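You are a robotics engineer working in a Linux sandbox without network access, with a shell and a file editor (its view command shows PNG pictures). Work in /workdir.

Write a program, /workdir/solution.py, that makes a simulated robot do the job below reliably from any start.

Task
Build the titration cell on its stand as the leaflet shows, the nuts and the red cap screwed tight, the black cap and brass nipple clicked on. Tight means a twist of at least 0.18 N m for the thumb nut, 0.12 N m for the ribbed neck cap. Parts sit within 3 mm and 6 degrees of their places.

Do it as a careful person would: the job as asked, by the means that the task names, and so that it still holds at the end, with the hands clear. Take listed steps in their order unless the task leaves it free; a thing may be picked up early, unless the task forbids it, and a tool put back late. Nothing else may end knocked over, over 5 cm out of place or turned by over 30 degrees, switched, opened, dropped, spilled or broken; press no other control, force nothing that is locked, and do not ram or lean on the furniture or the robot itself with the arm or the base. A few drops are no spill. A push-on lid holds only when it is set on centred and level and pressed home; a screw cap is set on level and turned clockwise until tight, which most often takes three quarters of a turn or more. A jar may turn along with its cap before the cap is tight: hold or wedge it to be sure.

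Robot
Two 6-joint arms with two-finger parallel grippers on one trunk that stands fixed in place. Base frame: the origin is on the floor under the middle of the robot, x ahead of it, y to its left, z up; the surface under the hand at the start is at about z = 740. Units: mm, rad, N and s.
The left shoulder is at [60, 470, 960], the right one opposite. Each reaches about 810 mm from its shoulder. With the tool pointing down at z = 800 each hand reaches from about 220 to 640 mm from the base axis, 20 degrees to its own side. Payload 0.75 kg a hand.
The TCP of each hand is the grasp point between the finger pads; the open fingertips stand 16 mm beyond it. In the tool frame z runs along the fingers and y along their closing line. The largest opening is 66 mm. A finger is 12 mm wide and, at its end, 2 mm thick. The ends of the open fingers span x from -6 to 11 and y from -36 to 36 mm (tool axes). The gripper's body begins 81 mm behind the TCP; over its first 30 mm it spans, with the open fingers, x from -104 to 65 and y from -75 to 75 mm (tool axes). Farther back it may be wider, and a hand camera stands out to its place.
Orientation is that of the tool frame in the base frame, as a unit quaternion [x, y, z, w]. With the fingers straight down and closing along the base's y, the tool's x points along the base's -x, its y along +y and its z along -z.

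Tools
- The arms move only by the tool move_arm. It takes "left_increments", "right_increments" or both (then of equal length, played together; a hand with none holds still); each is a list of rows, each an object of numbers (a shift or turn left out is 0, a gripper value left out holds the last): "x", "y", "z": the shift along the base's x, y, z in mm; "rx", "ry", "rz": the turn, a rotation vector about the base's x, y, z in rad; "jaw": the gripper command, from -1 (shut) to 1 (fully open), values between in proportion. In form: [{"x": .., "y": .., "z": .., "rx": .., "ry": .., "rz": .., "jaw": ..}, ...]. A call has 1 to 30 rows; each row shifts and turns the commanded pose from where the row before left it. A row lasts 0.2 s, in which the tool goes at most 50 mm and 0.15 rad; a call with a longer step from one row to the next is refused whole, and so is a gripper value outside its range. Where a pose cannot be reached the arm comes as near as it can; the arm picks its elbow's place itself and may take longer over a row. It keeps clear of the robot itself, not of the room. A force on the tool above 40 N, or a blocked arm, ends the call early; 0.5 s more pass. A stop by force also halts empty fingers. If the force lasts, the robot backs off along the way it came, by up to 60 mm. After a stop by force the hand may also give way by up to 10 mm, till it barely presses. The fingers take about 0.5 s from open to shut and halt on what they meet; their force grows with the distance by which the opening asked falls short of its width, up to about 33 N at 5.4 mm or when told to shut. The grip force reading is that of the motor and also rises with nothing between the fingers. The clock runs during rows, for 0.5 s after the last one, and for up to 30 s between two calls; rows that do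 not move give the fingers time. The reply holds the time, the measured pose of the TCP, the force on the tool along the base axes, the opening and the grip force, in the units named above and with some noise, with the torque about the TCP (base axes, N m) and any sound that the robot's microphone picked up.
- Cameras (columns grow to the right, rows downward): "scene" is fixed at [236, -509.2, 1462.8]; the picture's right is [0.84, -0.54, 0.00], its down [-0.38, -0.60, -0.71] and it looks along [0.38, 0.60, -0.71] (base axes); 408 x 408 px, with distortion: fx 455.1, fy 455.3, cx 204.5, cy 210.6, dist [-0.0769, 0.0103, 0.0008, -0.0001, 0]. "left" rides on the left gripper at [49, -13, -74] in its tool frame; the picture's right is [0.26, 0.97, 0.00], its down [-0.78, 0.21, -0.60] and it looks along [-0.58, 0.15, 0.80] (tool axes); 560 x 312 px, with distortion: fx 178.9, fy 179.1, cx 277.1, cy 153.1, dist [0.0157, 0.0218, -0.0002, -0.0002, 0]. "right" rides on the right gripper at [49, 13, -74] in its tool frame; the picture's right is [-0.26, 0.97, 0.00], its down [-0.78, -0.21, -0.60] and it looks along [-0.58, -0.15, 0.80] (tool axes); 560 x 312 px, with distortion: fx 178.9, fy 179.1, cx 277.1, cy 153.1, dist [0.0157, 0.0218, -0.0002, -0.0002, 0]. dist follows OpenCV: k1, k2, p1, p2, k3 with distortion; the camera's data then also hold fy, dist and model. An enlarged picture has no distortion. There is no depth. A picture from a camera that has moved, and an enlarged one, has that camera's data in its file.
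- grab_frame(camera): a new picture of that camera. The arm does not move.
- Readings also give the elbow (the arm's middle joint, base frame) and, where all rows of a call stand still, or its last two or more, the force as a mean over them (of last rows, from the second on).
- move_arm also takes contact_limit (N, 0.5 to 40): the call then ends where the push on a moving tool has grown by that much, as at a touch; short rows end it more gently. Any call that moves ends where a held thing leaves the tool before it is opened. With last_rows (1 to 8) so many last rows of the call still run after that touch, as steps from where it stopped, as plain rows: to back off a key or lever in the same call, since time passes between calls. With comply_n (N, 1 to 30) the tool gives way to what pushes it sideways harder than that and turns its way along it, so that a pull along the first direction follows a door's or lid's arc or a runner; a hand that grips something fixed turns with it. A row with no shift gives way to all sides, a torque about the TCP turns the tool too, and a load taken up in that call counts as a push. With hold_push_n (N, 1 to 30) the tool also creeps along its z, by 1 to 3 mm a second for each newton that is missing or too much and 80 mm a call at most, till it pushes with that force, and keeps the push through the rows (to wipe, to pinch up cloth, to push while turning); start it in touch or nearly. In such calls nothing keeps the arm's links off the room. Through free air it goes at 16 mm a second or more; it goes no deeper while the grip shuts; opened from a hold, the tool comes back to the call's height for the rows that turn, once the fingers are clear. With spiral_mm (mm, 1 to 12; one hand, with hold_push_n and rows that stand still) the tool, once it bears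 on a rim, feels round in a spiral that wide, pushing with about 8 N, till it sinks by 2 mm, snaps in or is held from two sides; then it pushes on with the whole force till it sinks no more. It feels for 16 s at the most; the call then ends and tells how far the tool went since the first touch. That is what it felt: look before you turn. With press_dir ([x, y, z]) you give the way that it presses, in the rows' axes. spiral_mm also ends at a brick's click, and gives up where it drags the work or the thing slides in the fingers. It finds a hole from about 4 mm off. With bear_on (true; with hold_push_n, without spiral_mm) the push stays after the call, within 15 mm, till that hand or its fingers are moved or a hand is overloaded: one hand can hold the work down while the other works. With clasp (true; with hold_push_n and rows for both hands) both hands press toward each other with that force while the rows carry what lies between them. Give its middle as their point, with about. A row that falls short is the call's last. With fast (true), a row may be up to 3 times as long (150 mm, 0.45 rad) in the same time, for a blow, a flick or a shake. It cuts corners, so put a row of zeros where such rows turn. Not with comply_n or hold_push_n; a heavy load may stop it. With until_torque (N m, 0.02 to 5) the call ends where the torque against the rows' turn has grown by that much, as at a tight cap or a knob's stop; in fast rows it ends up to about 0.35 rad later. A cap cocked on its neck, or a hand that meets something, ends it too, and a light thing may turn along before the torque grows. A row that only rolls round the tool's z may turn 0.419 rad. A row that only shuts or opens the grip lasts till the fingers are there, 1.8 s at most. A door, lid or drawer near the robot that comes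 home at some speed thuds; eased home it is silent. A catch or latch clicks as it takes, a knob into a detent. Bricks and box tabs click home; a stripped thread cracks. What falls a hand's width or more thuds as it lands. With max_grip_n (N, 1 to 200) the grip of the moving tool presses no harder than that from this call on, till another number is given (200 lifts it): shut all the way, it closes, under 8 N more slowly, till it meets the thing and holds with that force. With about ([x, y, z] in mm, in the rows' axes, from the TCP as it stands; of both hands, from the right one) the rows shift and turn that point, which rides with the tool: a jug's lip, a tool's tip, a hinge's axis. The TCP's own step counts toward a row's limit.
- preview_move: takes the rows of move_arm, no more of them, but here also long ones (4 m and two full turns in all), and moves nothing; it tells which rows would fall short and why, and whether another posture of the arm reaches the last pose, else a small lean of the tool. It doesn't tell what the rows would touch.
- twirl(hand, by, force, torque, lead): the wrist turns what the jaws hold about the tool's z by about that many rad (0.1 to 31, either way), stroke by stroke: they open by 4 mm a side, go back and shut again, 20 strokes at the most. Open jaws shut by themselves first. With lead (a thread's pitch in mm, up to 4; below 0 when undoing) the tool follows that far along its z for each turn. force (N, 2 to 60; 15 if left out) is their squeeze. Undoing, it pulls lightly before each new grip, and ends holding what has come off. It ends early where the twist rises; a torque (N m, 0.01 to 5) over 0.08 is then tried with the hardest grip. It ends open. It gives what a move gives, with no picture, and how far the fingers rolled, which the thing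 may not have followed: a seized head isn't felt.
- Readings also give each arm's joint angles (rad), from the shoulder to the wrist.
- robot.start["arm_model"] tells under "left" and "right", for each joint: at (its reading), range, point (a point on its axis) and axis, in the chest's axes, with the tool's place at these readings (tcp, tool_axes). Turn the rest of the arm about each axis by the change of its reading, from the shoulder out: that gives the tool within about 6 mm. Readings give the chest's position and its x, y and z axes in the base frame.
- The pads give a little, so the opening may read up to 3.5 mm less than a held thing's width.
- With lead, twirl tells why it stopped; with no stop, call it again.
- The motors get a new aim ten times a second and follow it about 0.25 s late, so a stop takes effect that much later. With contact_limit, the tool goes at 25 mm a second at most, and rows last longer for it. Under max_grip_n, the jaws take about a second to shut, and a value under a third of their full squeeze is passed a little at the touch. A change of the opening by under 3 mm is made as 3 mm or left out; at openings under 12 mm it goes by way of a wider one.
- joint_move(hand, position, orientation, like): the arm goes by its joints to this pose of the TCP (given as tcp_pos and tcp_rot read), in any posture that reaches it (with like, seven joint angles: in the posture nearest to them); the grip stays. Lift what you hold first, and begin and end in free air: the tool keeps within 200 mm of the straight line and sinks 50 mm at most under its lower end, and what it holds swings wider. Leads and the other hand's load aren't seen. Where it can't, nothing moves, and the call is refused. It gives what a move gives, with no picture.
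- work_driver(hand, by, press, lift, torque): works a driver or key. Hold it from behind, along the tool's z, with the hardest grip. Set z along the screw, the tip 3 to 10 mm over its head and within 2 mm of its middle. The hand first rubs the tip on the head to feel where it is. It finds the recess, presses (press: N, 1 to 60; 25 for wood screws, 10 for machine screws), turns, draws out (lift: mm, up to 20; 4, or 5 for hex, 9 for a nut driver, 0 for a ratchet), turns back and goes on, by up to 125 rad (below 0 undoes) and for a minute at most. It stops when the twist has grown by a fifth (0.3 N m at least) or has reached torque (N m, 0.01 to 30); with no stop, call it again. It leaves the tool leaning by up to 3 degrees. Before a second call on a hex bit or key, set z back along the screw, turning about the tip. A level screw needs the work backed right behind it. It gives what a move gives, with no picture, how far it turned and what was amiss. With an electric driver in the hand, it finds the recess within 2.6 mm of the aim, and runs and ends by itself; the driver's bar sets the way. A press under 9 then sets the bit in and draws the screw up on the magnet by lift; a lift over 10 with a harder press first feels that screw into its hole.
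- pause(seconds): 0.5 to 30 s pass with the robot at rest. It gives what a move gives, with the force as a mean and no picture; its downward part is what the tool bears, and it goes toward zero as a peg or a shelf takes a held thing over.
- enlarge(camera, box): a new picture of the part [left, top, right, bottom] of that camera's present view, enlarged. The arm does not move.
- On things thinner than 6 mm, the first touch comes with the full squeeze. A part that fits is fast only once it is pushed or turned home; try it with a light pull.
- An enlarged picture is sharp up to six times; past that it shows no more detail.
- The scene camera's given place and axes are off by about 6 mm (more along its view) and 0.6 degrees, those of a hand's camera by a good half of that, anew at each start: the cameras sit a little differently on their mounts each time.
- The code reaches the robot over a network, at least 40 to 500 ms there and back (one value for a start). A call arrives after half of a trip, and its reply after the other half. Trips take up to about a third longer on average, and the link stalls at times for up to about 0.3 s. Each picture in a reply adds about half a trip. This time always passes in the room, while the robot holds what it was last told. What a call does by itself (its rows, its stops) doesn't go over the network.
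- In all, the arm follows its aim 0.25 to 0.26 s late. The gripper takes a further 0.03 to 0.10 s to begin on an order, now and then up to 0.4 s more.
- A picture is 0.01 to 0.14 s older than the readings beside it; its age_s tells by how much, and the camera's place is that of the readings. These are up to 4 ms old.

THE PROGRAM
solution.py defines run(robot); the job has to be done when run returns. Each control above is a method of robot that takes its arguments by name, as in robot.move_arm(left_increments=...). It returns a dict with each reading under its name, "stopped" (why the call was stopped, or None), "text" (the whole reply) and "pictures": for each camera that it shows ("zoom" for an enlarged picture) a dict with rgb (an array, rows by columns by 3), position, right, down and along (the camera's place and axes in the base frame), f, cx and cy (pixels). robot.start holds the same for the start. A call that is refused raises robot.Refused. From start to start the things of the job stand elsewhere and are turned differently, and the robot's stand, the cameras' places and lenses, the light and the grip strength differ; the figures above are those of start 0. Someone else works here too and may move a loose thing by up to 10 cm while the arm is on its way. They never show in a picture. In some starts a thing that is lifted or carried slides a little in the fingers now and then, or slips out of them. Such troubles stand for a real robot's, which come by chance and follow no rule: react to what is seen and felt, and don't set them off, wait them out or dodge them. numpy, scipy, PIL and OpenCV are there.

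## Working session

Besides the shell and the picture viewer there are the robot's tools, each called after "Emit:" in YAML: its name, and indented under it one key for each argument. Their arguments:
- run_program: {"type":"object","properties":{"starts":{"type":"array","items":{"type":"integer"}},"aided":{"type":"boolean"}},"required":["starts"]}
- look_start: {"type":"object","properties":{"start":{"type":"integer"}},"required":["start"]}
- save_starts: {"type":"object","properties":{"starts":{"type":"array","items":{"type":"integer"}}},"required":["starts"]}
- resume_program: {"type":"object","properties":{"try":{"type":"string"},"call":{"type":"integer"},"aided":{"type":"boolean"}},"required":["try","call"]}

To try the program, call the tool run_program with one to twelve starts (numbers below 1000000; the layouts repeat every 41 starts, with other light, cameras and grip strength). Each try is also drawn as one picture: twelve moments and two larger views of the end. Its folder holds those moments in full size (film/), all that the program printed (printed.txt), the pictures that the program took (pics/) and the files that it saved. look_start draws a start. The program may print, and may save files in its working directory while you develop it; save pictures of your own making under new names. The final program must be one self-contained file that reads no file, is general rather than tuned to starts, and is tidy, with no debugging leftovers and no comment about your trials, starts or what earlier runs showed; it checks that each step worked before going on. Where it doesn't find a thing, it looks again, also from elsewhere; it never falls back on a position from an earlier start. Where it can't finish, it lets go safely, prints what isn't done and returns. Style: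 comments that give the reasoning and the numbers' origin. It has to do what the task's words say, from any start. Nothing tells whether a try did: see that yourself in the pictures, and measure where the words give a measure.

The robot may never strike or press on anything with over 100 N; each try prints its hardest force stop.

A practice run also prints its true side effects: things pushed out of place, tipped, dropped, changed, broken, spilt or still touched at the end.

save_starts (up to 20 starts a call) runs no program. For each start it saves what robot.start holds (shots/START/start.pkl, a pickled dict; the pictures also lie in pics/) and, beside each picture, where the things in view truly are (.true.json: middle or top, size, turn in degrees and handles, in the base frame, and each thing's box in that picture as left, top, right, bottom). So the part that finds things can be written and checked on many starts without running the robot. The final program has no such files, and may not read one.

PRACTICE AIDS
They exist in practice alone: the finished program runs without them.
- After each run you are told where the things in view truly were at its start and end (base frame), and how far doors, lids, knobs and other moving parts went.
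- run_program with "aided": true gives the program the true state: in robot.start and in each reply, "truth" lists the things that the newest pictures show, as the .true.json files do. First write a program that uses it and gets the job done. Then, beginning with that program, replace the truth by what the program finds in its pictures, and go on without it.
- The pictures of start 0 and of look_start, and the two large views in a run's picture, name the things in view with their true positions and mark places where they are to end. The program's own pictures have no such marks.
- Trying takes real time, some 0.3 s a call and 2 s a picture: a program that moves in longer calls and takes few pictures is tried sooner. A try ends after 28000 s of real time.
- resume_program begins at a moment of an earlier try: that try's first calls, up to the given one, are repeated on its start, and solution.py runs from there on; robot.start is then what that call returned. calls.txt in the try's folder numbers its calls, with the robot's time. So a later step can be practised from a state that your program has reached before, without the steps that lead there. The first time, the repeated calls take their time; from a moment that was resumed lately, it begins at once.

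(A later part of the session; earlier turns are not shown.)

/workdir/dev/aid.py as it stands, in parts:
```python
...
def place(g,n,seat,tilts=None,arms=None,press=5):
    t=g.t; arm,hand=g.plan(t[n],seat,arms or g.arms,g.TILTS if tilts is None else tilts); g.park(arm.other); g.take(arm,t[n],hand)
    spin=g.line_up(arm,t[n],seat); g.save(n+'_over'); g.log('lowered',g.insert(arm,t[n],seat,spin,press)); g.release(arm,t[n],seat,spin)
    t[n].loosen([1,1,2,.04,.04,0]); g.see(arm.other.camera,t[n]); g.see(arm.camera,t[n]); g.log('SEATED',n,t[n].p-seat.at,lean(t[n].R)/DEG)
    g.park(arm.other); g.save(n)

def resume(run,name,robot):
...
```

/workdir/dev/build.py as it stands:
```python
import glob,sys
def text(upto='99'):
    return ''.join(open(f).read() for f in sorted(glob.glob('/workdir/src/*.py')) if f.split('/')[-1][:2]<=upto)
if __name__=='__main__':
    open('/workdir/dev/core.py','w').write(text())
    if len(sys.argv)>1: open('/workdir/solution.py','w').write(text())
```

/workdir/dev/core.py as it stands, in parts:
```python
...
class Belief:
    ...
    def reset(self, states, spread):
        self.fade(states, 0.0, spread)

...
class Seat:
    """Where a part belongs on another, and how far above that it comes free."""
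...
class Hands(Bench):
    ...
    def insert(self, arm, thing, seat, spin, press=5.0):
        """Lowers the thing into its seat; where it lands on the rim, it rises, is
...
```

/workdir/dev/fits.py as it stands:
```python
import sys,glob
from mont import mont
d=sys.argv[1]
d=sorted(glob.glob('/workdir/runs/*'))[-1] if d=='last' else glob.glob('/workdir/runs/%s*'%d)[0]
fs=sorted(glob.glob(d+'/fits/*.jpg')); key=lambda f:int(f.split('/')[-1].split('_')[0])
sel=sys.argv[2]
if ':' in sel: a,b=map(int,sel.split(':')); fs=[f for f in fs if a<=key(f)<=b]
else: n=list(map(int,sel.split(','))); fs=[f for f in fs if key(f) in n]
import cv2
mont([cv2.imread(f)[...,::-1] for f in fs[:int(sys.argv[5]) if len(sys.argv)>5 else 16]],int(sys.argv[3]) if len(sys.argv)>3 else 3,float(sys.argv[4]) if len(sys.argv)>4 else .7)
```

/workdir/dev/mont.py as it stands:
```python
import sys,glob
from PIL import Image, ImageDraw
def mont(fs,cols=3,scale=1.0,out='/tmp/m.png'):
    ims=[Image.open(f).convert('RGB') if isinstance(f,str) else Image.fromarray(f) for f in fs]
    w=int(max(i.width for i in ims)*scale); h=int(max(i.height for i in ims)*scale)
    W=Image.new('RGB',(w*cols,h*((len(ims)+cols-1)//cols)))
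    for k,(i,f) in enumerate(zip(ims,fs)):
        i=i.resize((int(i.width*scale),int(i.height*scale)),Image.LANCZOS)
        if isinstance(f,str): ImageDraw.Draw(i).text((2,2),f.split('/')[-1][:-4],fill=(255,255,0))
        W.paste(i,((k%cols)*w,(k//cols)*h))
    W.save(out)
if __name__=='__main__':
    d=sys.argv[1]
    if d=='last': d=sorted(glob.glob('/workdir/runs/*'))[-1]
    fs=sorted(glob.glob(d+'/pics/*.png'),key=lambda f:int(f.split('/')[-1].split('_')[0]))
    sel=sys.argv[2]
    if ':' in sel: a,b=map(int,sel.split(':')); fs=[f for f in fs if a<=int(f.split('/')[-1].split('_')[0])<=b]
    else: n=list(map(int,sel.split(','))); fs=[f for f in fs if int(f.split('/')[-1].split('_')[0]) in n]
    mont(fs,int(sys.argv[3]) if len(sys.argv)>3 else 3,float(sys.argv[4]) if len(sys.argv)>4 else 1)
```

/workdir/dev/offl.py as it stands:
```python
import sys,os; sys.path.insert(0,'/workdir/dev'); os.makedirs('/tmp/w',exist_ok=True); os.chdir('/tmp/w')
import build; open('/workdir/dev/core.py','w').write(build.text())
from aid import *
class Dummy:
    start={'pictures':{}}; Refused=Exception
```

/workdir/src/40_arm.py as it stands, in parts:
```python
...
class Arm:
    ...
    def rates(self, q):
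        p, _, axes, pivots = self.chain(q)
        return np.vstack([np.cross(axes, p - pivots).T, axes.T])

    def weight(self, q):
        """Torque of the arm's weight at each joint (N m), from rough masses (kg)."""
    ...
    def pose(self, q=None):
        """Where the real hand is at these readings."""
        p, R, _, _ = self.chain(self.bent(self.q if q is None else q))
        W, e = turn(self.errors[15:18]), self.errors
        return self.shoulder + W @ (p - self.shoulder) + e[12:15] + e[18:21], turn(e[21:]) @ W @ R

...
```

```bash
cd /workdir && d=$(ls -d runs/* | tail -1); cut -c1-120 $d/log.txt | grep -v ' sink '; cat $d/printed.txt; python3 dev/fits.py last 0:9999 4 0.6 24
```

```text
725 plan gen 8.36 right 57.00
727.1 right gen 0.74 [143] d [ 0.  -0.9 -0.1] [-0.1 -0.3 -0. ] 0.07s
729.2 right gen 0.71 [120] d [ 0.1  0.1 -0. ] [-0.  0.  0.] 0.06s
733 grasped gen 17.80 18.80 [0.4 0.3 0.7] [-1.4 -0.4  1.5]
734 lifted 17.80 [ 0.8 -0.5 -2.8]
738.3 left sleeve2 0.75 0.77 0.77 [ 52 105  15] d [-0.1  0.  -0. ] [0.  0.  0.1] 0.23s
738.4 left gen 0.66 [123] d [0.9 1.  0.5] [ 0.9 -0.2 -0. ] 0.07s
739.5 right sleeve2 0.00 0.00 0.00 [0 0 0] d [0. 0. 0.] [0. 0. 0.] 0.02s
739.6 right gen 0.71 [75] d [ 0.1  0.2 -0.1] [ 0.  0. -0.] 0.06s
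739 SAVED gen_over call 739
743    lower 75.5 73.8 [ 0.   0.2 -1.7] [0.9 1.4 1.3]
744    lower 71.8 71.1 [-0.2  0.2 -0.6] [0.5 1.7 1.3]
745    lower 69.1 69.3 [ 0.4 -0.4  0.2] [2.  1.3 0.6]
746    lower 67.1 66.4 [-0.   0.1 -0.7] [0.3 1.1 1.2]
747    lower 50.4 50.6 [-0.7 -0.   0.2] [0.2 0.9 1.4]
748    lower 34.6 35.2 [-0.6  0.7  0.6] [0.2 0.7 2.6]
749    lower 19.2 19.2 [-0.4  0.4 -0. ] [-0.4  0.3  1. ]
750    lower 4.0 3.6 [ 0.2  0.7 -0.4] [-0.6 -2.7  3.7]
751    lower 1.6 1.7 [0.2 0.7 0.1] [-0.2  0.9 -0.1]
752    lower -0.4 0.0 [0.2 0.4 0.5] [-0.8 -1.   2.3]
753    lower -2.4 -0.0 [0.3 0.4 2.4] [-1.4 -2.2  3.6]
754    lower -4.4 -0.1 [0.3 0.4 4.3] [-2.2 -3.   5.3]
755    lower -6.4 -0.2 [0.5 0.6 6.2] [-4.5 -7.6  8.4]
756    lower -8.4 -0.2 [0.4 0.6 8.1] [-2.4 -7.9 11. ]
756 lowered -0.20
759.7 left gen 0.70 [111] d [0.4 0.8 0.1] [ 0.7 -0.5 -0. ] 0.10s
760.8 right gen 0.75 [143] d [-0.  -0.1  0.3] [-0.5 -0.1 -0. ] 0.08s
760 SEATED gen [-0.6  0.2  0.3] 0.60
761 SAVED gen call 761
761 plan ind 9.06 right 35.00
763.9 right ind 0.73 [102] d [-0.  -0.4 -0.2] [ 0.2 -0.3 -0. ] 0.06s
765.10 right ind 0.71 [108] d [ 0.2 -0.1  0.1] [-0.1  0.   0. ] 0.06s
770 grasped ind 16.60 17.80 [ 0.3 -0.2 -0.8] [-0.  -0.3  5.8]
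771 lifted 16.60 [ 0.4 -0.6 -2.8]
776.11 left sleeve1 0.75 0.72 0.80 [54 75  6] d [-0.  -0.2 -0.1] [0.  0.  0.1] 0.22s
776.12 left ind 0.65 [96] d [ 0.8  0.5 -0.6] [ 0. -0. -0.] 0.07s
777.13 right sleeve1 0.80 0.79 0.00 [ 6 25  0] d [-0.  -0.2 -0. ] [-0.  0. -0.] 0.16s
777.14 right ind 0.66 [128] d [0.  0.1 0.1] [ 0.   0.2 -0. ] 0.06s
777 SAVED ind_over call 777
781    lower 73.5 73.8 [-0.3  0.8  0.3] [0.  1.4 2.3]
782    lower 71.5 70.9 [ 0.7 -0.3 -0.6] [0.8 1.7 1.8]
783    lower 68.9 69.4 [ 0.4 -0.1  0.5] [0.6 1.3 1.9]
784    lower 66.9 67.3 [-0.   0.2  0.4] [0.3 0.4 2.3]
785    lower 64.9 64.6 [-0.1  0.4 -0.3] [1.  0.7 2. ]
786    lower 48.6 48.5 [-0.3 -0.1 -0.1] [0.8 1.3 0.5]
787    lower 32.5 31.6 [-0.7 -0.2 -0.9] [0.8 0.  1.3]
788    lower 15.6 16.3 [-0.3  0.8  0.7] [0.3 0.7 2.2]
789    lower 4.0 5.3 [-0.7  0.8  1.3] [1.  0.7 2.1]
790    lower 2.0 2.1 [-0.6  0.6  0.1] [-0.2  1.4  1.3]
791    lower 0.0 0.0 [-0.5  1.   0. ] [-0.1  0.8  2.1]
792    lower -2.0 -0.1 [-0.1  1.1  1.9] [-1.5 -1.7  8.2]
793    lower -4.0 0.0 [0.1 1.1 4. ] [-2.9 -2.2  9.9]
793 lowered 0.01
796.15 left ind 0.73 [77] d [0.1 0.4 0.2] [0.1 0.1 0. ] 0.08s
797.16 right ind 0.73 [91] d [-0.1  0.5  0.2] [-0.  -0.5 -0. ] 0.08s
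797 SEATED ind [-0.6  0.1  0.5] 0.39
798 SAVED ind call 798
798 plan gas 3.91 right 57.00
801.17 right gas 0.66 [112] d [ 0.9 -0.3 -0.1] [-0.1 -0.4 -0. ] 0.07s
803.18 right gas 0.65 [95] d [ 0.1  0.1 -0.1] [ 0. -0. -0.] 0.07s
808 grasped gas 16.40 17.70 [-0.   0.3 -0.9] [-4.7 -4.8  2.8]
809 lifted 16.40 [-0.4 -0.7 -2.5]
813.19 left sleeve0 0.75 0.76 0.78 [ 53 113  30] d [-0.2 -0.5  0.2] [ 0. -0.  0.] 0.26s
813.20 left gas 0.64 [114] d [-0.8  0.  -0.7] [-0.1  2.5  0. ] 0.09s
814.21 right sleeve0 0.00 0.79 0.76 [ 0 11  7] d [-0.1 -0.2 -0. ] [-0.  0. -0.] 0.08s
814.22 right gas 0.56 [89] d [0.  0.3 0. ] [ 0.3  0.  -0. ] 0.08s
814 SAVED gas_over call 814
818    lower 75.5 74.1 [ 0.3  0.4 -1.4] [0.2 1.8 0.9]
819    lower 72.1 70.0 [-0.1  0.3 -2.2] [ 1.7  3.8 -1.6]
820    lower 68.0 68.9 [ 0.  -0.8  1. ] [0.1 0.3 2.3]
821    lower 66.0 64.5 [-0.2 -0.1 -1.5] [-0.1 -0.1  1.5]
822    lower 48.5 47.9 [-0.1  0.2 -0.6] [0.2 1.6 2.4]
823    lower 31.9 32.2 [-0.   1.3  0.3] [0.7 1.6 1.5]
824    lower 16.2 17.0 [-0.3  0.6  0.7] [0.  0.6 1.8]
825    lower 4.0 4.2 [-0.   0.7  0.2] [-0.9  0.4  1.6]
826    lower 2.0 1.5 [-0.5  0.5 -0.5] [0.8 1.8 2. ]
827    lower -0.5 0.7 [-0.1  0.5  1.2] [-2.3 -9.3  1.4]
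828    lower -2.5 0.6 [-0.   0.6  3.1] [-1.5 -5.4  1.7]
829    lower -4.5 0.2 [0.2 0.4 4.7] [-2.5 -7.3  3.6]
830    lower -6.5 -0.0 [0.7 0.8 6.4] [-1.6 -4.2  7.2]
831    lower -8.5 -0.1 [1.1 1.2 8.3] [-4.2 -6.1  7.1]
832    lower -10.5 -0.1 [ 1.   1.2 10.3] [ -5.3 -11.5   8.3]
832 lowered -0.07
835.23 left gas 0.72 [75] d [ 0.8 -0.2 -0.5] [0.1 0.4 0. ] 0.10s
836.24 right gas 0.70 [112] d [0.6 0.4 0.8] [-0.4 -0.9  0. ] 0.09s
836 SEATED gas [-0.4  1.1  0.2] 0.55
837 SAVED gas call 837
```

View /tmp/m.png

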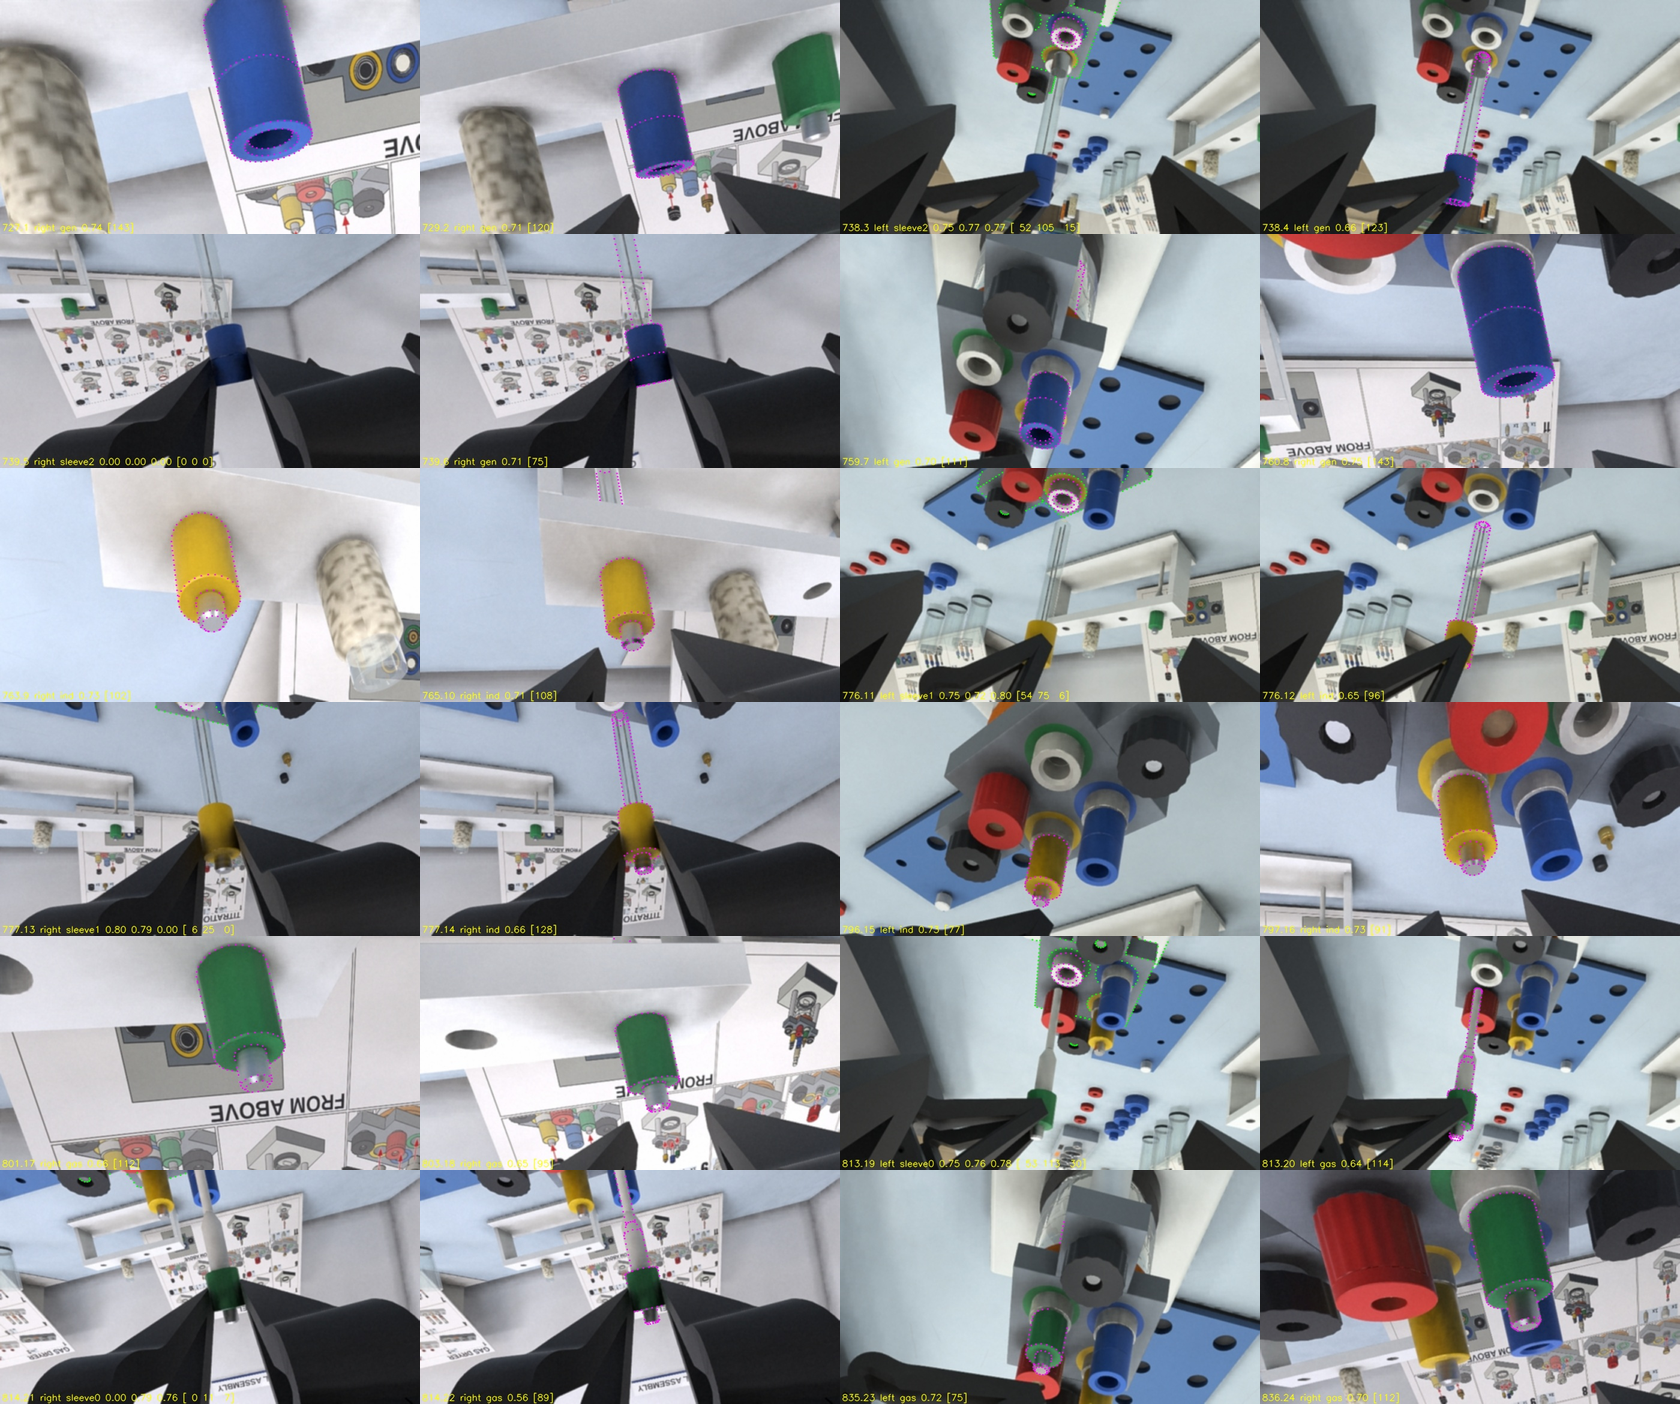

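```bash
cd /workdir && cat > /tmp/k.py <<'E'
import sys; sys.path.insert(0,'/workdir/dev')
from offl import *
import glob
g=resume('031','gas',Dummy())
D=np.vstack([np.loadtxt(f) for f in glob.glob('/workdir/runs/0[23]*/loads.txt')])
np.set_printoptions(precision=4)
for a in g.arms:
    d=D[D[:,0]==a.sign]; E=d[:,1:7]-d[:,7:13]
    tau=np.array([a.rates(r[7:13]).T@np.r_[r[13:16]/1000,r[16:19]] for r in d]); W=np.array([a.weight(r[7:13]) for r in d])
    for j in range(6):
        A=np.c_[E[:,j],W[:,j],np.ones(len(d))]; x=np.linalg.lstsq(A,tau[:,j],rcond=None)[0]
        print(a.side,j,len(d),x,'res',np.std(tau[:,j]-A@x).round(3),'tau sd',tau[:,j].std().round(3))
E
python3 /tmp/k.py
cat > solution.py <<'E'
import sys; sys.path.insert(0,'/workdir/dev')
from aid import *
def run(robot):
    g=resume('031','gas',robot); t=g.t; S=t['stand']; H=t['head']
    for n in ('gen','ind','gas'):
        t[n].R=np.eye(3); t[n].p[2]=8.5; g.belief.reset(t[n].states,[.4,.4,.2,.01,.01,0])
    place(g,'nipple',Seat(t['gas'],(0,0,19.7),8),press=22)
    place(g,'black',Seat(t['ind'],(0,0,23.8),8),press=22)
    place(g,'bead',Seat(t['gen'],(0,0,27),11),press=10)
    place(g,'stopper',Seat(t['bead'],(0,0,47.3),10),press=10)
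E
```

```text
left 0 182 [-49.6468   0.       0.0277] res 0.303 tau sd 0.319
left 1 182 [-24.2844  -0.0838   0.2003] res 1.081 tau sd 1.138
left 2 182 [-53.8329  -1.1043   5.1688] res 1.085 tau sd 1.153
left 3 182 [-5.3862  0.4276  0.0263] res 0.117 tau sd 0.124
left 4 182 [-47.1678  -1.696   -0.0445] res 0.72 tau sd 0.753
left 5 182 [-0.0179  0.      0.0303] res 0.079 tau sd 0.08
right 0 228 [-42.2735  -0.       0.133 ] res 0.457 tau sd 0.467
right 1 228 [-50.0003  -0.1272  -0.2722] res 1.584 tau sd 1.821
right 2 228 [-66.6435  -0.6162   2.4922] res 1.022 tau sd 1.242
right 3 228 [-1.4926 -0.1914 -0.0417] res 0.157 tau sd 0.16
right 4 228 [-2.3111 -1.2042  0.2376] res 0.778 tau sd 0.79
right 5 228 [ 0.136   0.     -0.0055] res 0.035 tau sd 0.035
```

Emit:
resume_program:
  try: "runs/031_start0"
  call: 837

```text
start 0: the program crashed; ended at 1400 s after 4 calls; force stops 0; side effects: none; picture: runs/032_start0/film.png
truly, at the start (base frame, mm): cell stand middle [466.0, 80.0, 813.0], turned -92.0 degrees; cell cup middle [625.0, 138.0, 777.0], turned -81.0 degrees; cell gasket middle [417.0, 219.0, 745.0], turned -93.0 degrees; cell head middle [359.0, 355.0, 754.0], turned -86.0 degrees; spacer middle [514.0, -58.0, 784.0], turned -90.0 degrees; spacer middle [514.0, -113.0, 784.0], turned -90.0 degrees; small stir bar middle [514.0, -168.0, 756.0], turned -90.0 degrees; joint sleeve middle [459.0, -58.0, 754.0], turned -90.0 degrees; joint sleeve middle [459.0, -113.0, 754.0], turned -90.0 degrees; joint sleeve middle [459.0, -168.0, 754.0], turned -90.0 degrees; septum plug middle [459.0, -223.0, 751.0], turned -90.0 degrees; generator electrode middle [653.0, -80.0, 806.0], turned -90.0 degrees; indicator electrode middle [653.0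, -180.0, 810.0], turned -90.0 degrees; gas inlet middle [653.0, -30.0, 807.0], turned -90.0 degrees; bead tube middle [653.0, -130.0, 848.0], turned -90.0 degrees; vent stopper middle [514.0, -223.0, 754.0], turned -90.0 degrees
truly, at the end (base frame, mm): cell stand middle [378.0, 57.0, 813.0], turned -88.0 degrees; cell cup middle [378.0, 57.0, 817.0], turned -110.0 degrees; cell gasket middle [379.0, 56.0, 854.0], turned -111.0 degrees; cell head middle [378.0, 57.0, 873.0], turned -88.0 degrees; spacer middle [376.0, 112.0, 820.0], turned -60.0 degrees; spacer middle [379.0, 2.0, 820.0], turned -74.0 degrees; small stir bar middle [379.0, 58.0, 796.0], turned -77.0 degrees; joint sleeve middle [362.0, 74.0, 872.0], turned -73.0 degrees; joint sleeve middle [396.0, 42.0, 872.0], turned -113.0 degrees; joint sleeve middle [395.0, 75.0, 872.0], turned -133.0 degrees; generator electrode middle [395.0, 75.0, 859.0], turned -65.0 degrees; indicator electrode middle [396.0, 42.0, 862.0], turned -84.0 degrees; gas inlet middle [362.0, 74.0, 859.0], turned -107.0 degrees; bead tube middle [653.0, -130.0, 848.0], turned -90.0 degrees; vent stopper middle [509.0, -226.0, 754.0], turned -90.0 degrees; thumb nut middle [380.0, 2.0, 881.0], turned -179.0 degrees
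Traceback (most recent call last):
  File "solution.py", line 7, in run
    place(g,'nipple',Seat(t['gas'],(0,0,19.7),8),press=22)
    ~~~~~^^^^^^^^^^^^^^^^^^^^^^^^^^^^^^^^^^^^^^^^^^^^^^^^^
  File "/workdir/dev/aid.py", line 39, in place
    t=g.t; arm,hand=g.plan(t[n],seat,arms or g.arms,g.TILTS if tilts is None else tilts); g.park(arm.other); g.take(arm,t[n],hand)
                                                                                                             ~~~~~~^^^^^^^^^^^^^^^
  File "/workdir/dev/core.py", line 1216, in take
    raise Trouble("missed the " + thing.name)
core.Trouble: missed the nipple
```

```bash
cd /workdir && d=$(ls -d runs/* | tail -1); cut -c1-120 $d/log.txt | grep -v ' sink '; cat $d/printed.txt; python3 dev/fits.py last 0:9999 4 0.6 32
```

```text
837 plan nipple 7.08 left 10.00
841.1 left nipple 0.01 [166] d [-0.2  1.8 -0. ] [ 0. -0.  0.] 0.07s
Traceback (most recent call last):
  File "solution.py", line 7, in run
    place(g,'nipple',Seat(t['gas'],(0,0,19.7),8),press=22)
    ~~~~~^^^^^^^^^^^^^^^^^^^^^^^^^^^^^^^^^^^^^^^^^^^^^^^^^
  File "/workdir/dev/aid.py", line 39, in place
    t=g.t; arm,hand=g.plan(t[n],seat,arms or g.arms,g.TILTS if tilts is None else tilts); g.park(arm.other); g.take(arm,t[n],hand)
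                                                                                                             ~~~~~~^^^^^^^^^^^^^^^
  File "/workdir/dev/core.py", line 1216, in take
    raise Trouble("missed the " + thing.name)
core.Trouble: missed the nipple
```

View /tmp/m.png

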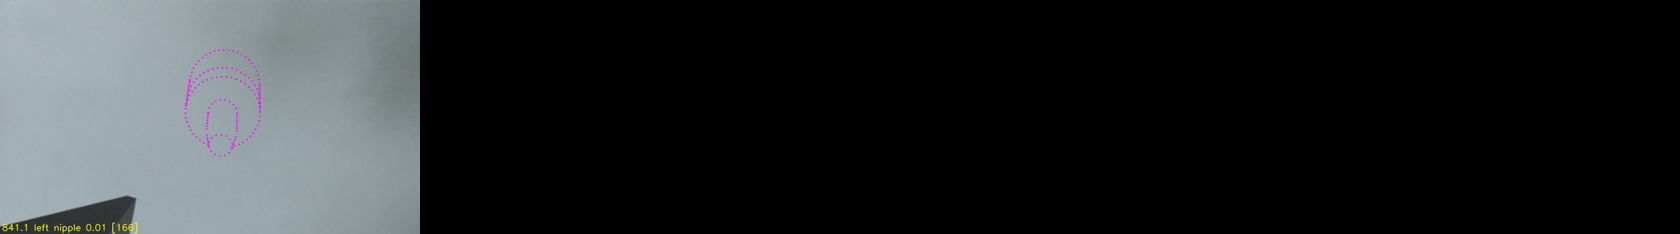

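```bash
cd /workdir && ls runs/032_start0/film runs/031_start0/film runs/030_start0/film | head -50; python3 - <<'E'
import sys,glob; sys.path.insert(0,'dev')
from mont import mont
from PIL import Image
import numpy as np
fs=['start0/pics/000_scene.png']+[sorted(glob.glob('runs/%s_start0/film/*scene*'%r) or glob.glob('runs/%s_start0/film/*'%r))[k] for r,k in (('029',0),('030',0),('031',0),('032',0),('032',5),('032',-1))]
print(fs)
mont([np.array(Image.open(f).convert('RGB').crop((90,110,230,220))) for f in fs],4,3)
E
```

```text
runs/030_start0/film:
00_547s.png
01_576s.png
02_641s.png
03_677s.png
04_713s.png
05_792s.png
06_835s.png
07_930s.png
08_980s.png
09_1032s.png
10_1148s.png
11_1207s.png

runs/031_start0/film:
00_894s.png
01_942s.png
02_992s.png
03_992s.png
04_1044s.png
05_1100s.png
06_1160s.png
07_1224s.png
08_1290s.png
09_1290s.png
10_1358s.png
11_1385s.png

runs/032_start0/film:
00_1204s.png
01_1204s.png
02_1270s.png
03_1270s.png
04_1270s.png
05_1270s.png
06_1340s.png
07_1340s.png
08_1340s.png
09_1340s.png
10_1400s.png
11_1400s.png
['start0/pics/000_scene.png', 'runs/029_start0/film/00_547s.png', 'runs/030_start0/film/00_547s.png', 'runs/031_start0/film/00_894s.png', 'runs/032_start0/film/00_1204s.png', 'runs/032_start0/film/05_1270s.png', 'runs/032_start0/film/11_1400s.png']
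```

View /tmp/m.png

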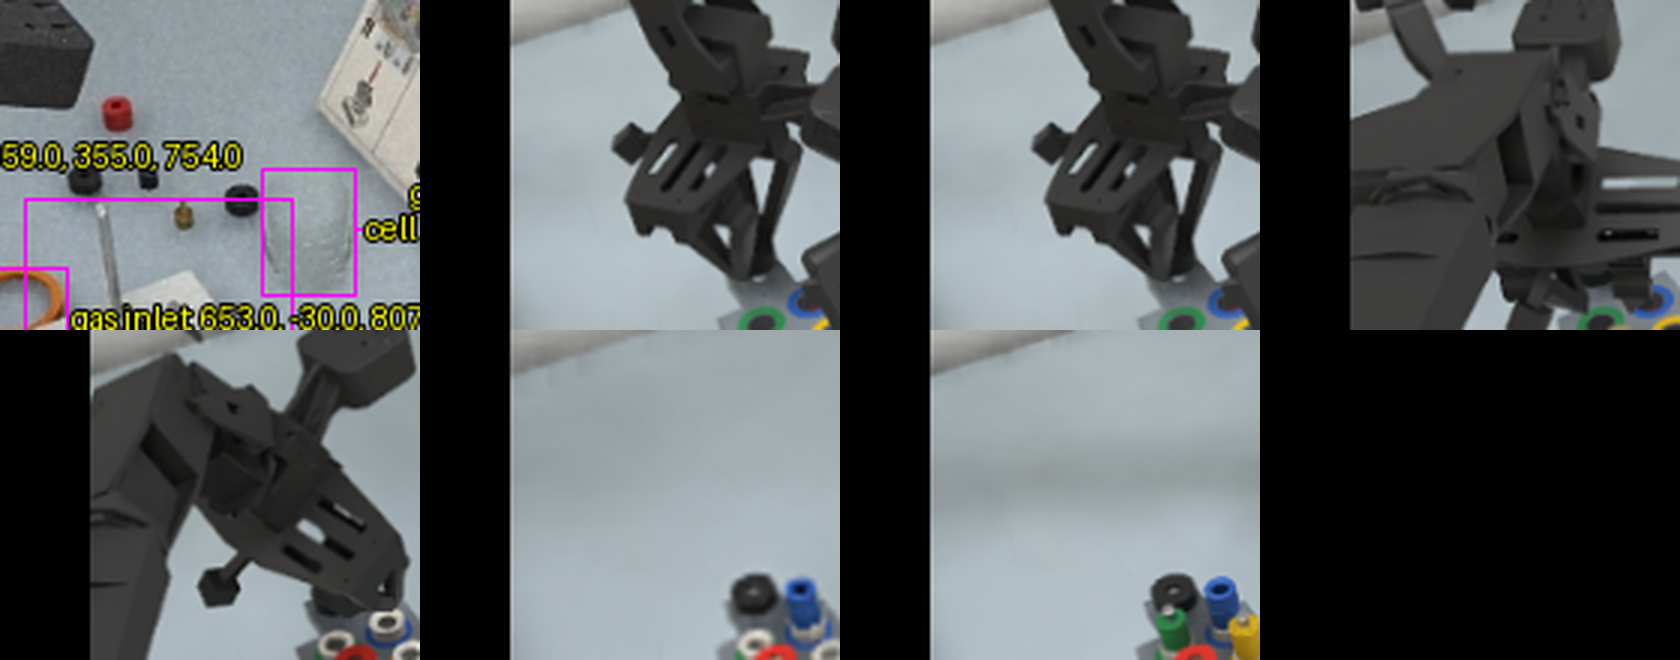

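```bash
cd /workdir && python3 dev/mont.py runs/032_start0 0:9999 1 1; python3 - <<'E'
import sys,glob; sys.path.insert(0,'dev')
from mont import mont
mont(['runs/032_start0/film/%s'%f for f in ('02_1270s.png','06_1340s.png','11_1400s.png')],3,0.8)
E
```

```text
(no output)
```

View /tmp/m.png

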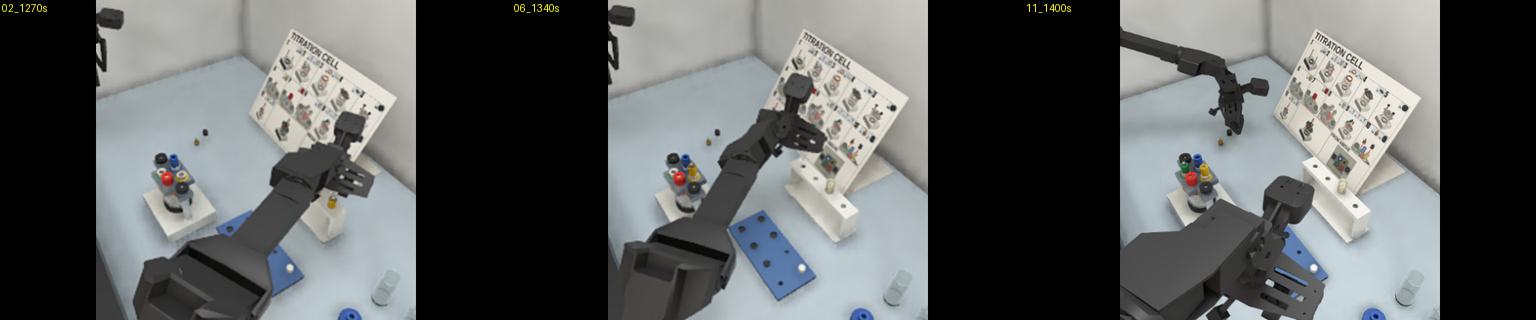

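```bash
cd /workdir && cat > /tmp/k.py <<'E'
import sys; sys.path.insert(0,'/workdir/dev')
from offl import *
g=resume('031','gas',Dummy()); c=g.scene; p,R=c.pose(); f,ce,_=c.lens
for u in (((197-96)*408/320,142*408/320),((205.5-96)*408/320,132*408/320)):
    x=(np.array(u)-ce)/f; x=x/(1-.0769*x@x); d=R@np.r_[x,1]; print(p+d*(750-p[2])/d[2])
E
python3 /tmp/k.py
```

```text
[519.1 272.4 750. ]
[562.1 301.  750. ]
```

```bash
cd /workdir && sed -i "s/^    place(g,'nipple'/    t['nipple'].p[:2]=526.5,266.7; t['nipple'].loosen([3,3,0,0,0,0])\n    place(g,'nipple'/" solution.py
```

```text
(no output)
```

Emit:
resume_program:
  try: "runs/031_start0"
  call: 837

```text
start 0: the program ran to its end; ended at 1638 s after 151 calls; force stops 0; side effects: none; picture: runs/033_start0/film.png
truly, at the start (base frame, mm): cell stand middle [466.0, 80.0, 813.0], turned -92.0 degrees; cell cup middle [625.0, 138.0, 777.0], turned -81.0 degrees; cell gasket middle [417.0, 219.0, 745.0], turned -93.0 degrees; cell head middle [359.0, 355.0, 754.0], turned -86.0 degrees; spacer middle [514.0, -58.0, 784.0], turned -90.0 degrees; spacer middle [514.0, -113.0, 784.0], turned -90.0 degrees; small stir bar middle [514.0, -168.0, 756.0], turned -90.0 degrees; joint sleeve middle [459.0, -58.0, 754.0], turned -90.0 degrees; joint sleeve middle [459.0, -113.0, 754.0], turned -90.0 degrees; joint sleeve middle [459.0, -168.0, 754.0], turned -90.0 degrees; septum plug middle [459.0, -223.0, 751.0], turned -90.0 degrees; generator electrode middle [653.0, -80.0, 806.0], turned -90.0 degrees; indicator electrode middle [653.0, -180.0, 810.0], turned -90.0 degrees; gas inlet middle [653.0, -30.0, 807.0], turned -90.0 degrees; bead tube middle [653.0, -130.0, 848.0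], turned -90.0 degrees; vent stopper middle [514.0, -223.0, 754.0], turned -90.0 degrees
truly, at the end (base frame, mm): cell stand middle [378.0, 57.0, 813.0], turned -88.0 degrees; cell cup middle [378.0, 57.0, 817.0], turned -110.0 degrees; cell head middle [378.0, 57.0, 873.0], turned -88.0 degrees; spacer middle [376.0, 112.0, 820.0], turned -60.0 degrees; spacer middle [379.0, 2.0, 820.0], turned -74.0 degrees; joint sleeve middle [361.0, 72.0, 872.0], turned -70.0 degrees; joint sleeve middle [395.0, 41.0, 872.0], turned -115.0 degrees; joint sleeve middle [395.0, 75.0, 872.0], turned -133.0 degrees; generator electrode middle [395.0, 75.0, 859.0], turned -66.0 degrees; indicator electrode middle [395.0, 41.0, 862.0], turned -89.0 degrees; gas inlet middle [362.0, 72.0, 859.0], turned -104.0 degrees; bead tube middle [395.0, 75.0, 928.0], turned -74.0 degrees; vent stopper middle [395.0, 75.0, 959.0], turned -36.0 degrees; thumb nut middle [380.0, 2.0, 881.0], turned -179.0 degrees; thumb nut middle [376.0, 112.0, 881.0], turned -127.0 degrees; ribbed neck cap middle [362.0, 40.0, 887.0], turned -157.0 degrees
```

```bash
cd /workdir && d=$(ls -d runs/* | tail -1); cut -c1-120 $d/log.txt | grep -v ' sink '; cat $d/printed.txt; python3 dev/fits.py last 0:9999 4 0.6 32
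```

```text
837 plan nipple 7.08 left 10.00
841.1 left nipple 0.73 [166] d [-0.9  0.7  0.1] [ 0.1 -0.1  0. ] 0.07s
843.2 left nipple 0.74 [165] d [-0.2 -0.1 -0. ] [ 0.1 -0.1 -0. ] 0.07s
848 grasped nipple 14.00 15 [-0.7 -0.8 -0. ] [-1.1  0.7  3.5]
849 lifted 14.00 [-0.1 -0.6 -3.3]
853.3 right gas 0.70 0.00 0.00 0.73 [68  0  0  4] d [-0.6  0.2  0.3] [ 0.2 -0.2  0. ] 0.23s
853.4 right nipple 0.69 [65] d [ 0.1 -0.1  0.2] [ 0.3 -0.5 -0. ] 0.06s
854.5 left gas 0.66 0.74 0.76 0.76 [ 79  39 162  31] d [-0.2  0.5 -0.2] [-0.1 -0.2 -0. ] 0.35s
854.6 left nipple 0.72 [83] d [0.4 0.2 0.1] [-0.5  0.3  0. ] 0.07s
854 SAVED nipple_over call 854
858    lower 9.5 8.8 [ 0.   0.7 -0.7] [-1.6  1.3  0.6]
859    lower 6.8 7.4 [ 0.6 -0.2  0.6] [0.2 1.  2.2]
860    lower 4.8 4.9 [-0.1  0.1  0.1] [-0.4 -1.   1.4]
861    lower 2.8 3.2 [-0.  -0.1  0.4] [0.3 0.7 1.9]
862    lower 0.8 1.9 [ 0.2 -0.2  1.2] [ 1.4 -1.3  4.8]
863    lower -1.2 1.8 [ 0.4 -0.6  3.1] [-0.9 -0.2  8.7]
864    lower -3.2 1.8 [ 0.4 -0.9  5.1] [0.9 0.6 9.7]
865    lower -5.2 1.6 [ 0.8 -1.8  6.9] [ 1.  -0.9 14.8]
866    lower -7.2 1.4 [ 1.3 -2.3  8.7] [ 0.6 -1.5 15.9]
867    lower -9.2 1.5 [ 1.3 -2.6 10.8] [ 0.2  1.7 14. ]
868    lower -11.2 1.4 [ 1.5 -3.1 12.7] [-2.6  2.5 14.8]
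869    lower -13.2 0.5 [ 1.8 -3.6 13.8] [ 0.2 -1.7 17.8]
870    lower -15.2 0.4 [ 1.7 -4.  15.6] [ 0.1 -0.5 17.1]
871    lower -17.2 0.1 [ 1.9 -4.2 17.4] [-2.4  2.  17.5]
872    lower -19.2 -0.1 [ 2.2 -4.4 19.2] [-2.3  1.4 18.2]
873    lower -21.2 -0.3 [ 2.4 -4.3 21. ] [-2.1  0.8 18.6]
874    lower -23.2 -0.4 [ 3.  -4.9 22.9] [-2.3  1.9 22.2]
875    lower -25.2 -0.4 [ 3.4 -5.1 24.9] [-4.6  3.7 22.7]
875 lowered -0.40
878.7 right nipple 0.72 [123] d [-0.4 -0.4  1.3] [0.8 0.4 0. ] 0.08s
879.8 left nipple 0.73 [159] d [ 0.  -1.4  0.3] [-0.7 -0.2 -0. ] 0.09s
879 SEATED nipple [ 1.6 -0.3  1.6] 0.34
880 SAVED nipple call 880
880 plan black 8.22 left 10.00
883.9 left black 0.63 [190] d [-0.3 -0.3  0.3] [-0.1 -0.1  0. ] 0.05s
885.10 left black 0.69 [194] d [-0.1 -0.   0.1] [-0.1 -0.1  0. ] 0.06s
890 grasped black 14.80 15.90 [-1.4 -0.6 -1. ] [-4.6  1.5  1.1]
891 lifted 14.80 [ 0.4  0.1 -1.9]
895.11 right ind 0.63 0.00 0.00 0.68 [73  0  0  4] d [-0.1  0.1  0.5] [ 0.3  0.  -0. ] 0.21s
895.12 right black 0.69 [61] d [ 0.7 -0.6  0.3] [-0.2 -0.  -0. ] 0.05s
896.13 left ind 0.67 0.73 0.73 0.76 [ 84  39 107  17] d [ 0.  -0.2  0.2] [-0.1 -0.1  0. ] 0.28s
896.14 left black 0.66 [83] d [0.2 0.3 0. ] [-0.2  0.2  0. ] 0.05s
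896 SAVED black_over call 896
900    lower 5.5 7.3 [-1.  -0.   1.7] [-4.4  4.8  0.5]
901    lower 3.5 4.0 [-0.1 -0.1  0.5] [ 0.6 -1.1  1.8]
902    lower 1.5 1.9 [-0.4 -0.1  0.3] [ 1.7 -1.8  3.1]
903    lower -0.5 1.9 [ 0.5 -0.9  2.4] [-0.9  0.6  1. ]
904    lower -2.5 1.7 [ 0.8 -1.1  4.1] [-0.6  1.1  7.1]
905    lower -4.5 1.6 [ 0.9 -1.2  6. ] [ 1.1 -1.1  9.5]
906 TEXT heard: snap
906    lower -6.5 0.6 [ 0.6 -1.2  7.1] [ 0.8 -1.  11.1]
907    lower -8.5 0.2 [ 1.4 -1.9  8.7] [ 0.1 -0.5 15.4]
908    lower -10.5 0.2 [ 1.6 -2.1 10.6] [-0.8 -0.9 12.6]
909    lower -12.5 0.1 [ 2.  -2.9 12.6] [-2.4  1.7 14.4]
910    lower -14.5 0.1 [ 2.2 -3.4 14.5] [ 0.1 -1.5 16.9]
911    lower -16.5 0.2 [ 2.7 -3.8 16.7] [ 0.1 -0.3 18.9]
912    lower -18.5 0.2 [ 2.8 -4.2 18.6] [ 0.2 -1.  19.1]
913    lower -20.5 0.3 [ 2.8 -4.4 20.7] [-0.1 -1.4 21.2]
914    lower -22.5 0.3 [ 2.9 -4.5 22.7] [-1.9  1.5 20.7]
915    lower -24.5 0.1 [ 3.2 -4.5 24.5] [-3.7  3.3 20.5]
915 lowered 0.07
918.15 right black 0.66 [97] d [-0.3 -1.8  0.7] [-0.3 -0.9 -0. ] 0.08s
919.16 left black 0.73 [194] d [-0.3  0.8  0. ] [0.1 0.5 0. ] 0.08s
919 SEATED black [ 0.7 -0.3  0.4] 0.40
920 SAVED black call 920
920 plan bead 10.50 right 35.00
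924.17 right bead 0.63 [185] d [ 0.6  0.1 -0.2] [ 0.  -0.2  0. ] 0.07s
926.18 right bead 0.66 [187] d [0.2 0.1 0.3] [0.1 0.1 0. ] 0.07s
932 grasped bead 19.40 21 [-1.  -0.5 -2.6] [-2.3 -1.5  0.6]
933 lifted 19.40 [-0.9  0.3 -2.6]
937.19 left gen 0.74 0.00 0.74 0.64 [75  0 15  4] d [ 0.6 -0.2  0.5] [-0.1  0.   0. ] 0.24s
937.20 left bead 0.69 [105] d [-0.8  0.8  0.4] [-0.9  0.1 -0. ] 0.06s
938.21 right gen 0.74 0.73 0.78 0.79 [76  7 23 10] d [-0.2  0.1  0. ] [-0.1  0.  -0. ] 0.26s
938.22 right bead 0.70 [154] d [ 0.3 -0.4  0.2] [ 0.4  0.4 -0. ] 0.07s
938 SAVED bead_over call 938
942    lower 12.2 10.9 [-1.4 -0.5 -1.2] [-1.8 -4.4 -0.2]
943    lower 8.9 7.9 [ 0.6 -0.8 -1. ] [-1.2  0.8  1. ]
944    lower 5.9 6.5 [0.6 0.3 0.6] [4.3 7.7 0. ]
945    lower 3.9 4.2 [0.7 0.6 0.2] [-0.8 -3.4  1.1]
946    lower 1.9 2.7 [0.1 0.4 0.8] [ 4.3  6.9 -0.2]
947    lower -0.1 1.3 [-0.4  1.   1.4] [ 3.1  4.8 -0.5]
948    lower -2.1 1.0 [0.8 1.2 3. ] [-0.9 -2.6  4.3]
949    lower -4.1 0.9 [1.  1.2 4.9] [-0.9 -1.3  6.7]
950    lower -6.1 0.6 [1.7 1.9 6.7] [ 0.2  1.6 13.7]
950 lowered 0.65
953.23 left bead 0.70 [179] d [-0.1  0.6  1. ] [-0.2 -0.   0. ] 0.09s
954.24 right bead 0.60 [181] d [ 0.3 -0.4 -0.4] [ 0.4 -0.2  0. ] 0.08s
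954 SEATED bead [-0.   0.   0.8] 0.21
955 SAVED bead call 955
955 plan stopper 8.59 right 35.00
958.25 right stopper 0.63 [87] d [-4.8 -2.2 -0.6] [ 0.5  0.3 -0.3] 0.05s
960.26 right stopper 0.65 [92] d [ 0.  -0.  -0.4] [-0.  -0.4 -0. ] 0.05s
965 grasped stopper 14.40 15.70 [1.6 0.5 1.1] [-1.  -0.6  1.8]
966 lifted 14.30 [ 1.3  1.1 -2.6]
970.27 left bead 0.66 0.00 0.00 0.00 [135   0   0   0] d [ 0.  -0.3  0. ] [-0.   0.1 -0. ] 0.19s
970.28 left stopper 0.64 [55] d [ 0.7  0.8 -0.7] [ 0.6  0.1 -0. ] 0.04s
971.29 right bead 0.56 0.00 0.00 0.00 [126   0   0   0] d [-0.1  0.1 -0.2] [0. 0. 0.] 0.20s
971.30 right stopper 0.46 [56] d [0.2 0.5 0.1] [ 0.7 -0.6 -0. ] 0.04s
971 SAVED stopper_over call 971
975    lower 11.1 14.3 [0.5 0.4 3.1] [-1.4 -0.7  1. ]
976    lower 9.1 9.8 [-0.8  0.4  0.6] [0.4 1.5 2.7]
977    lower 7.1 6.4 [ 0.8 -0.1 -0.7] [-1.4 -2.   0.4]
978    lower 4.4 4.8 [-0.3  0.1  0.4] [ 2.6  4.9 -0.3]
979    lower 2.4 4.8 [-0.1  0.3  2.4] [4.  6.9 0.7]
980    lower 0.4 -0.3 [-0.3  0.3 -0.7] [-2.4 -2.7  2. ]
981    lower -2.3 -0.2 [0.1 0.3 2.1] [0.4 0.8 4.6]
982    lower -4.3 -0.0 [0.7 0.5 4.3] [0.8 0.1 3.6]
983    lower -6.3 -0.4 [1.7 1.8 5.9] [2.4 3.6 9.7]
983 lowered -0.39
986.31 left stopper 0.65 [117] d [-0.1  0.9  0.4] [-3.7  0.   0. ] 0.06s
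987.32 right stopper 0.59 [113] d [-0.1 -0.9 -0.2] [ 0.9 -0.2  0. ] 0.06s
987 SEATED stopper [ 0.  -0.1  0.1] 2.95
988 SAVED stopper call 988
```

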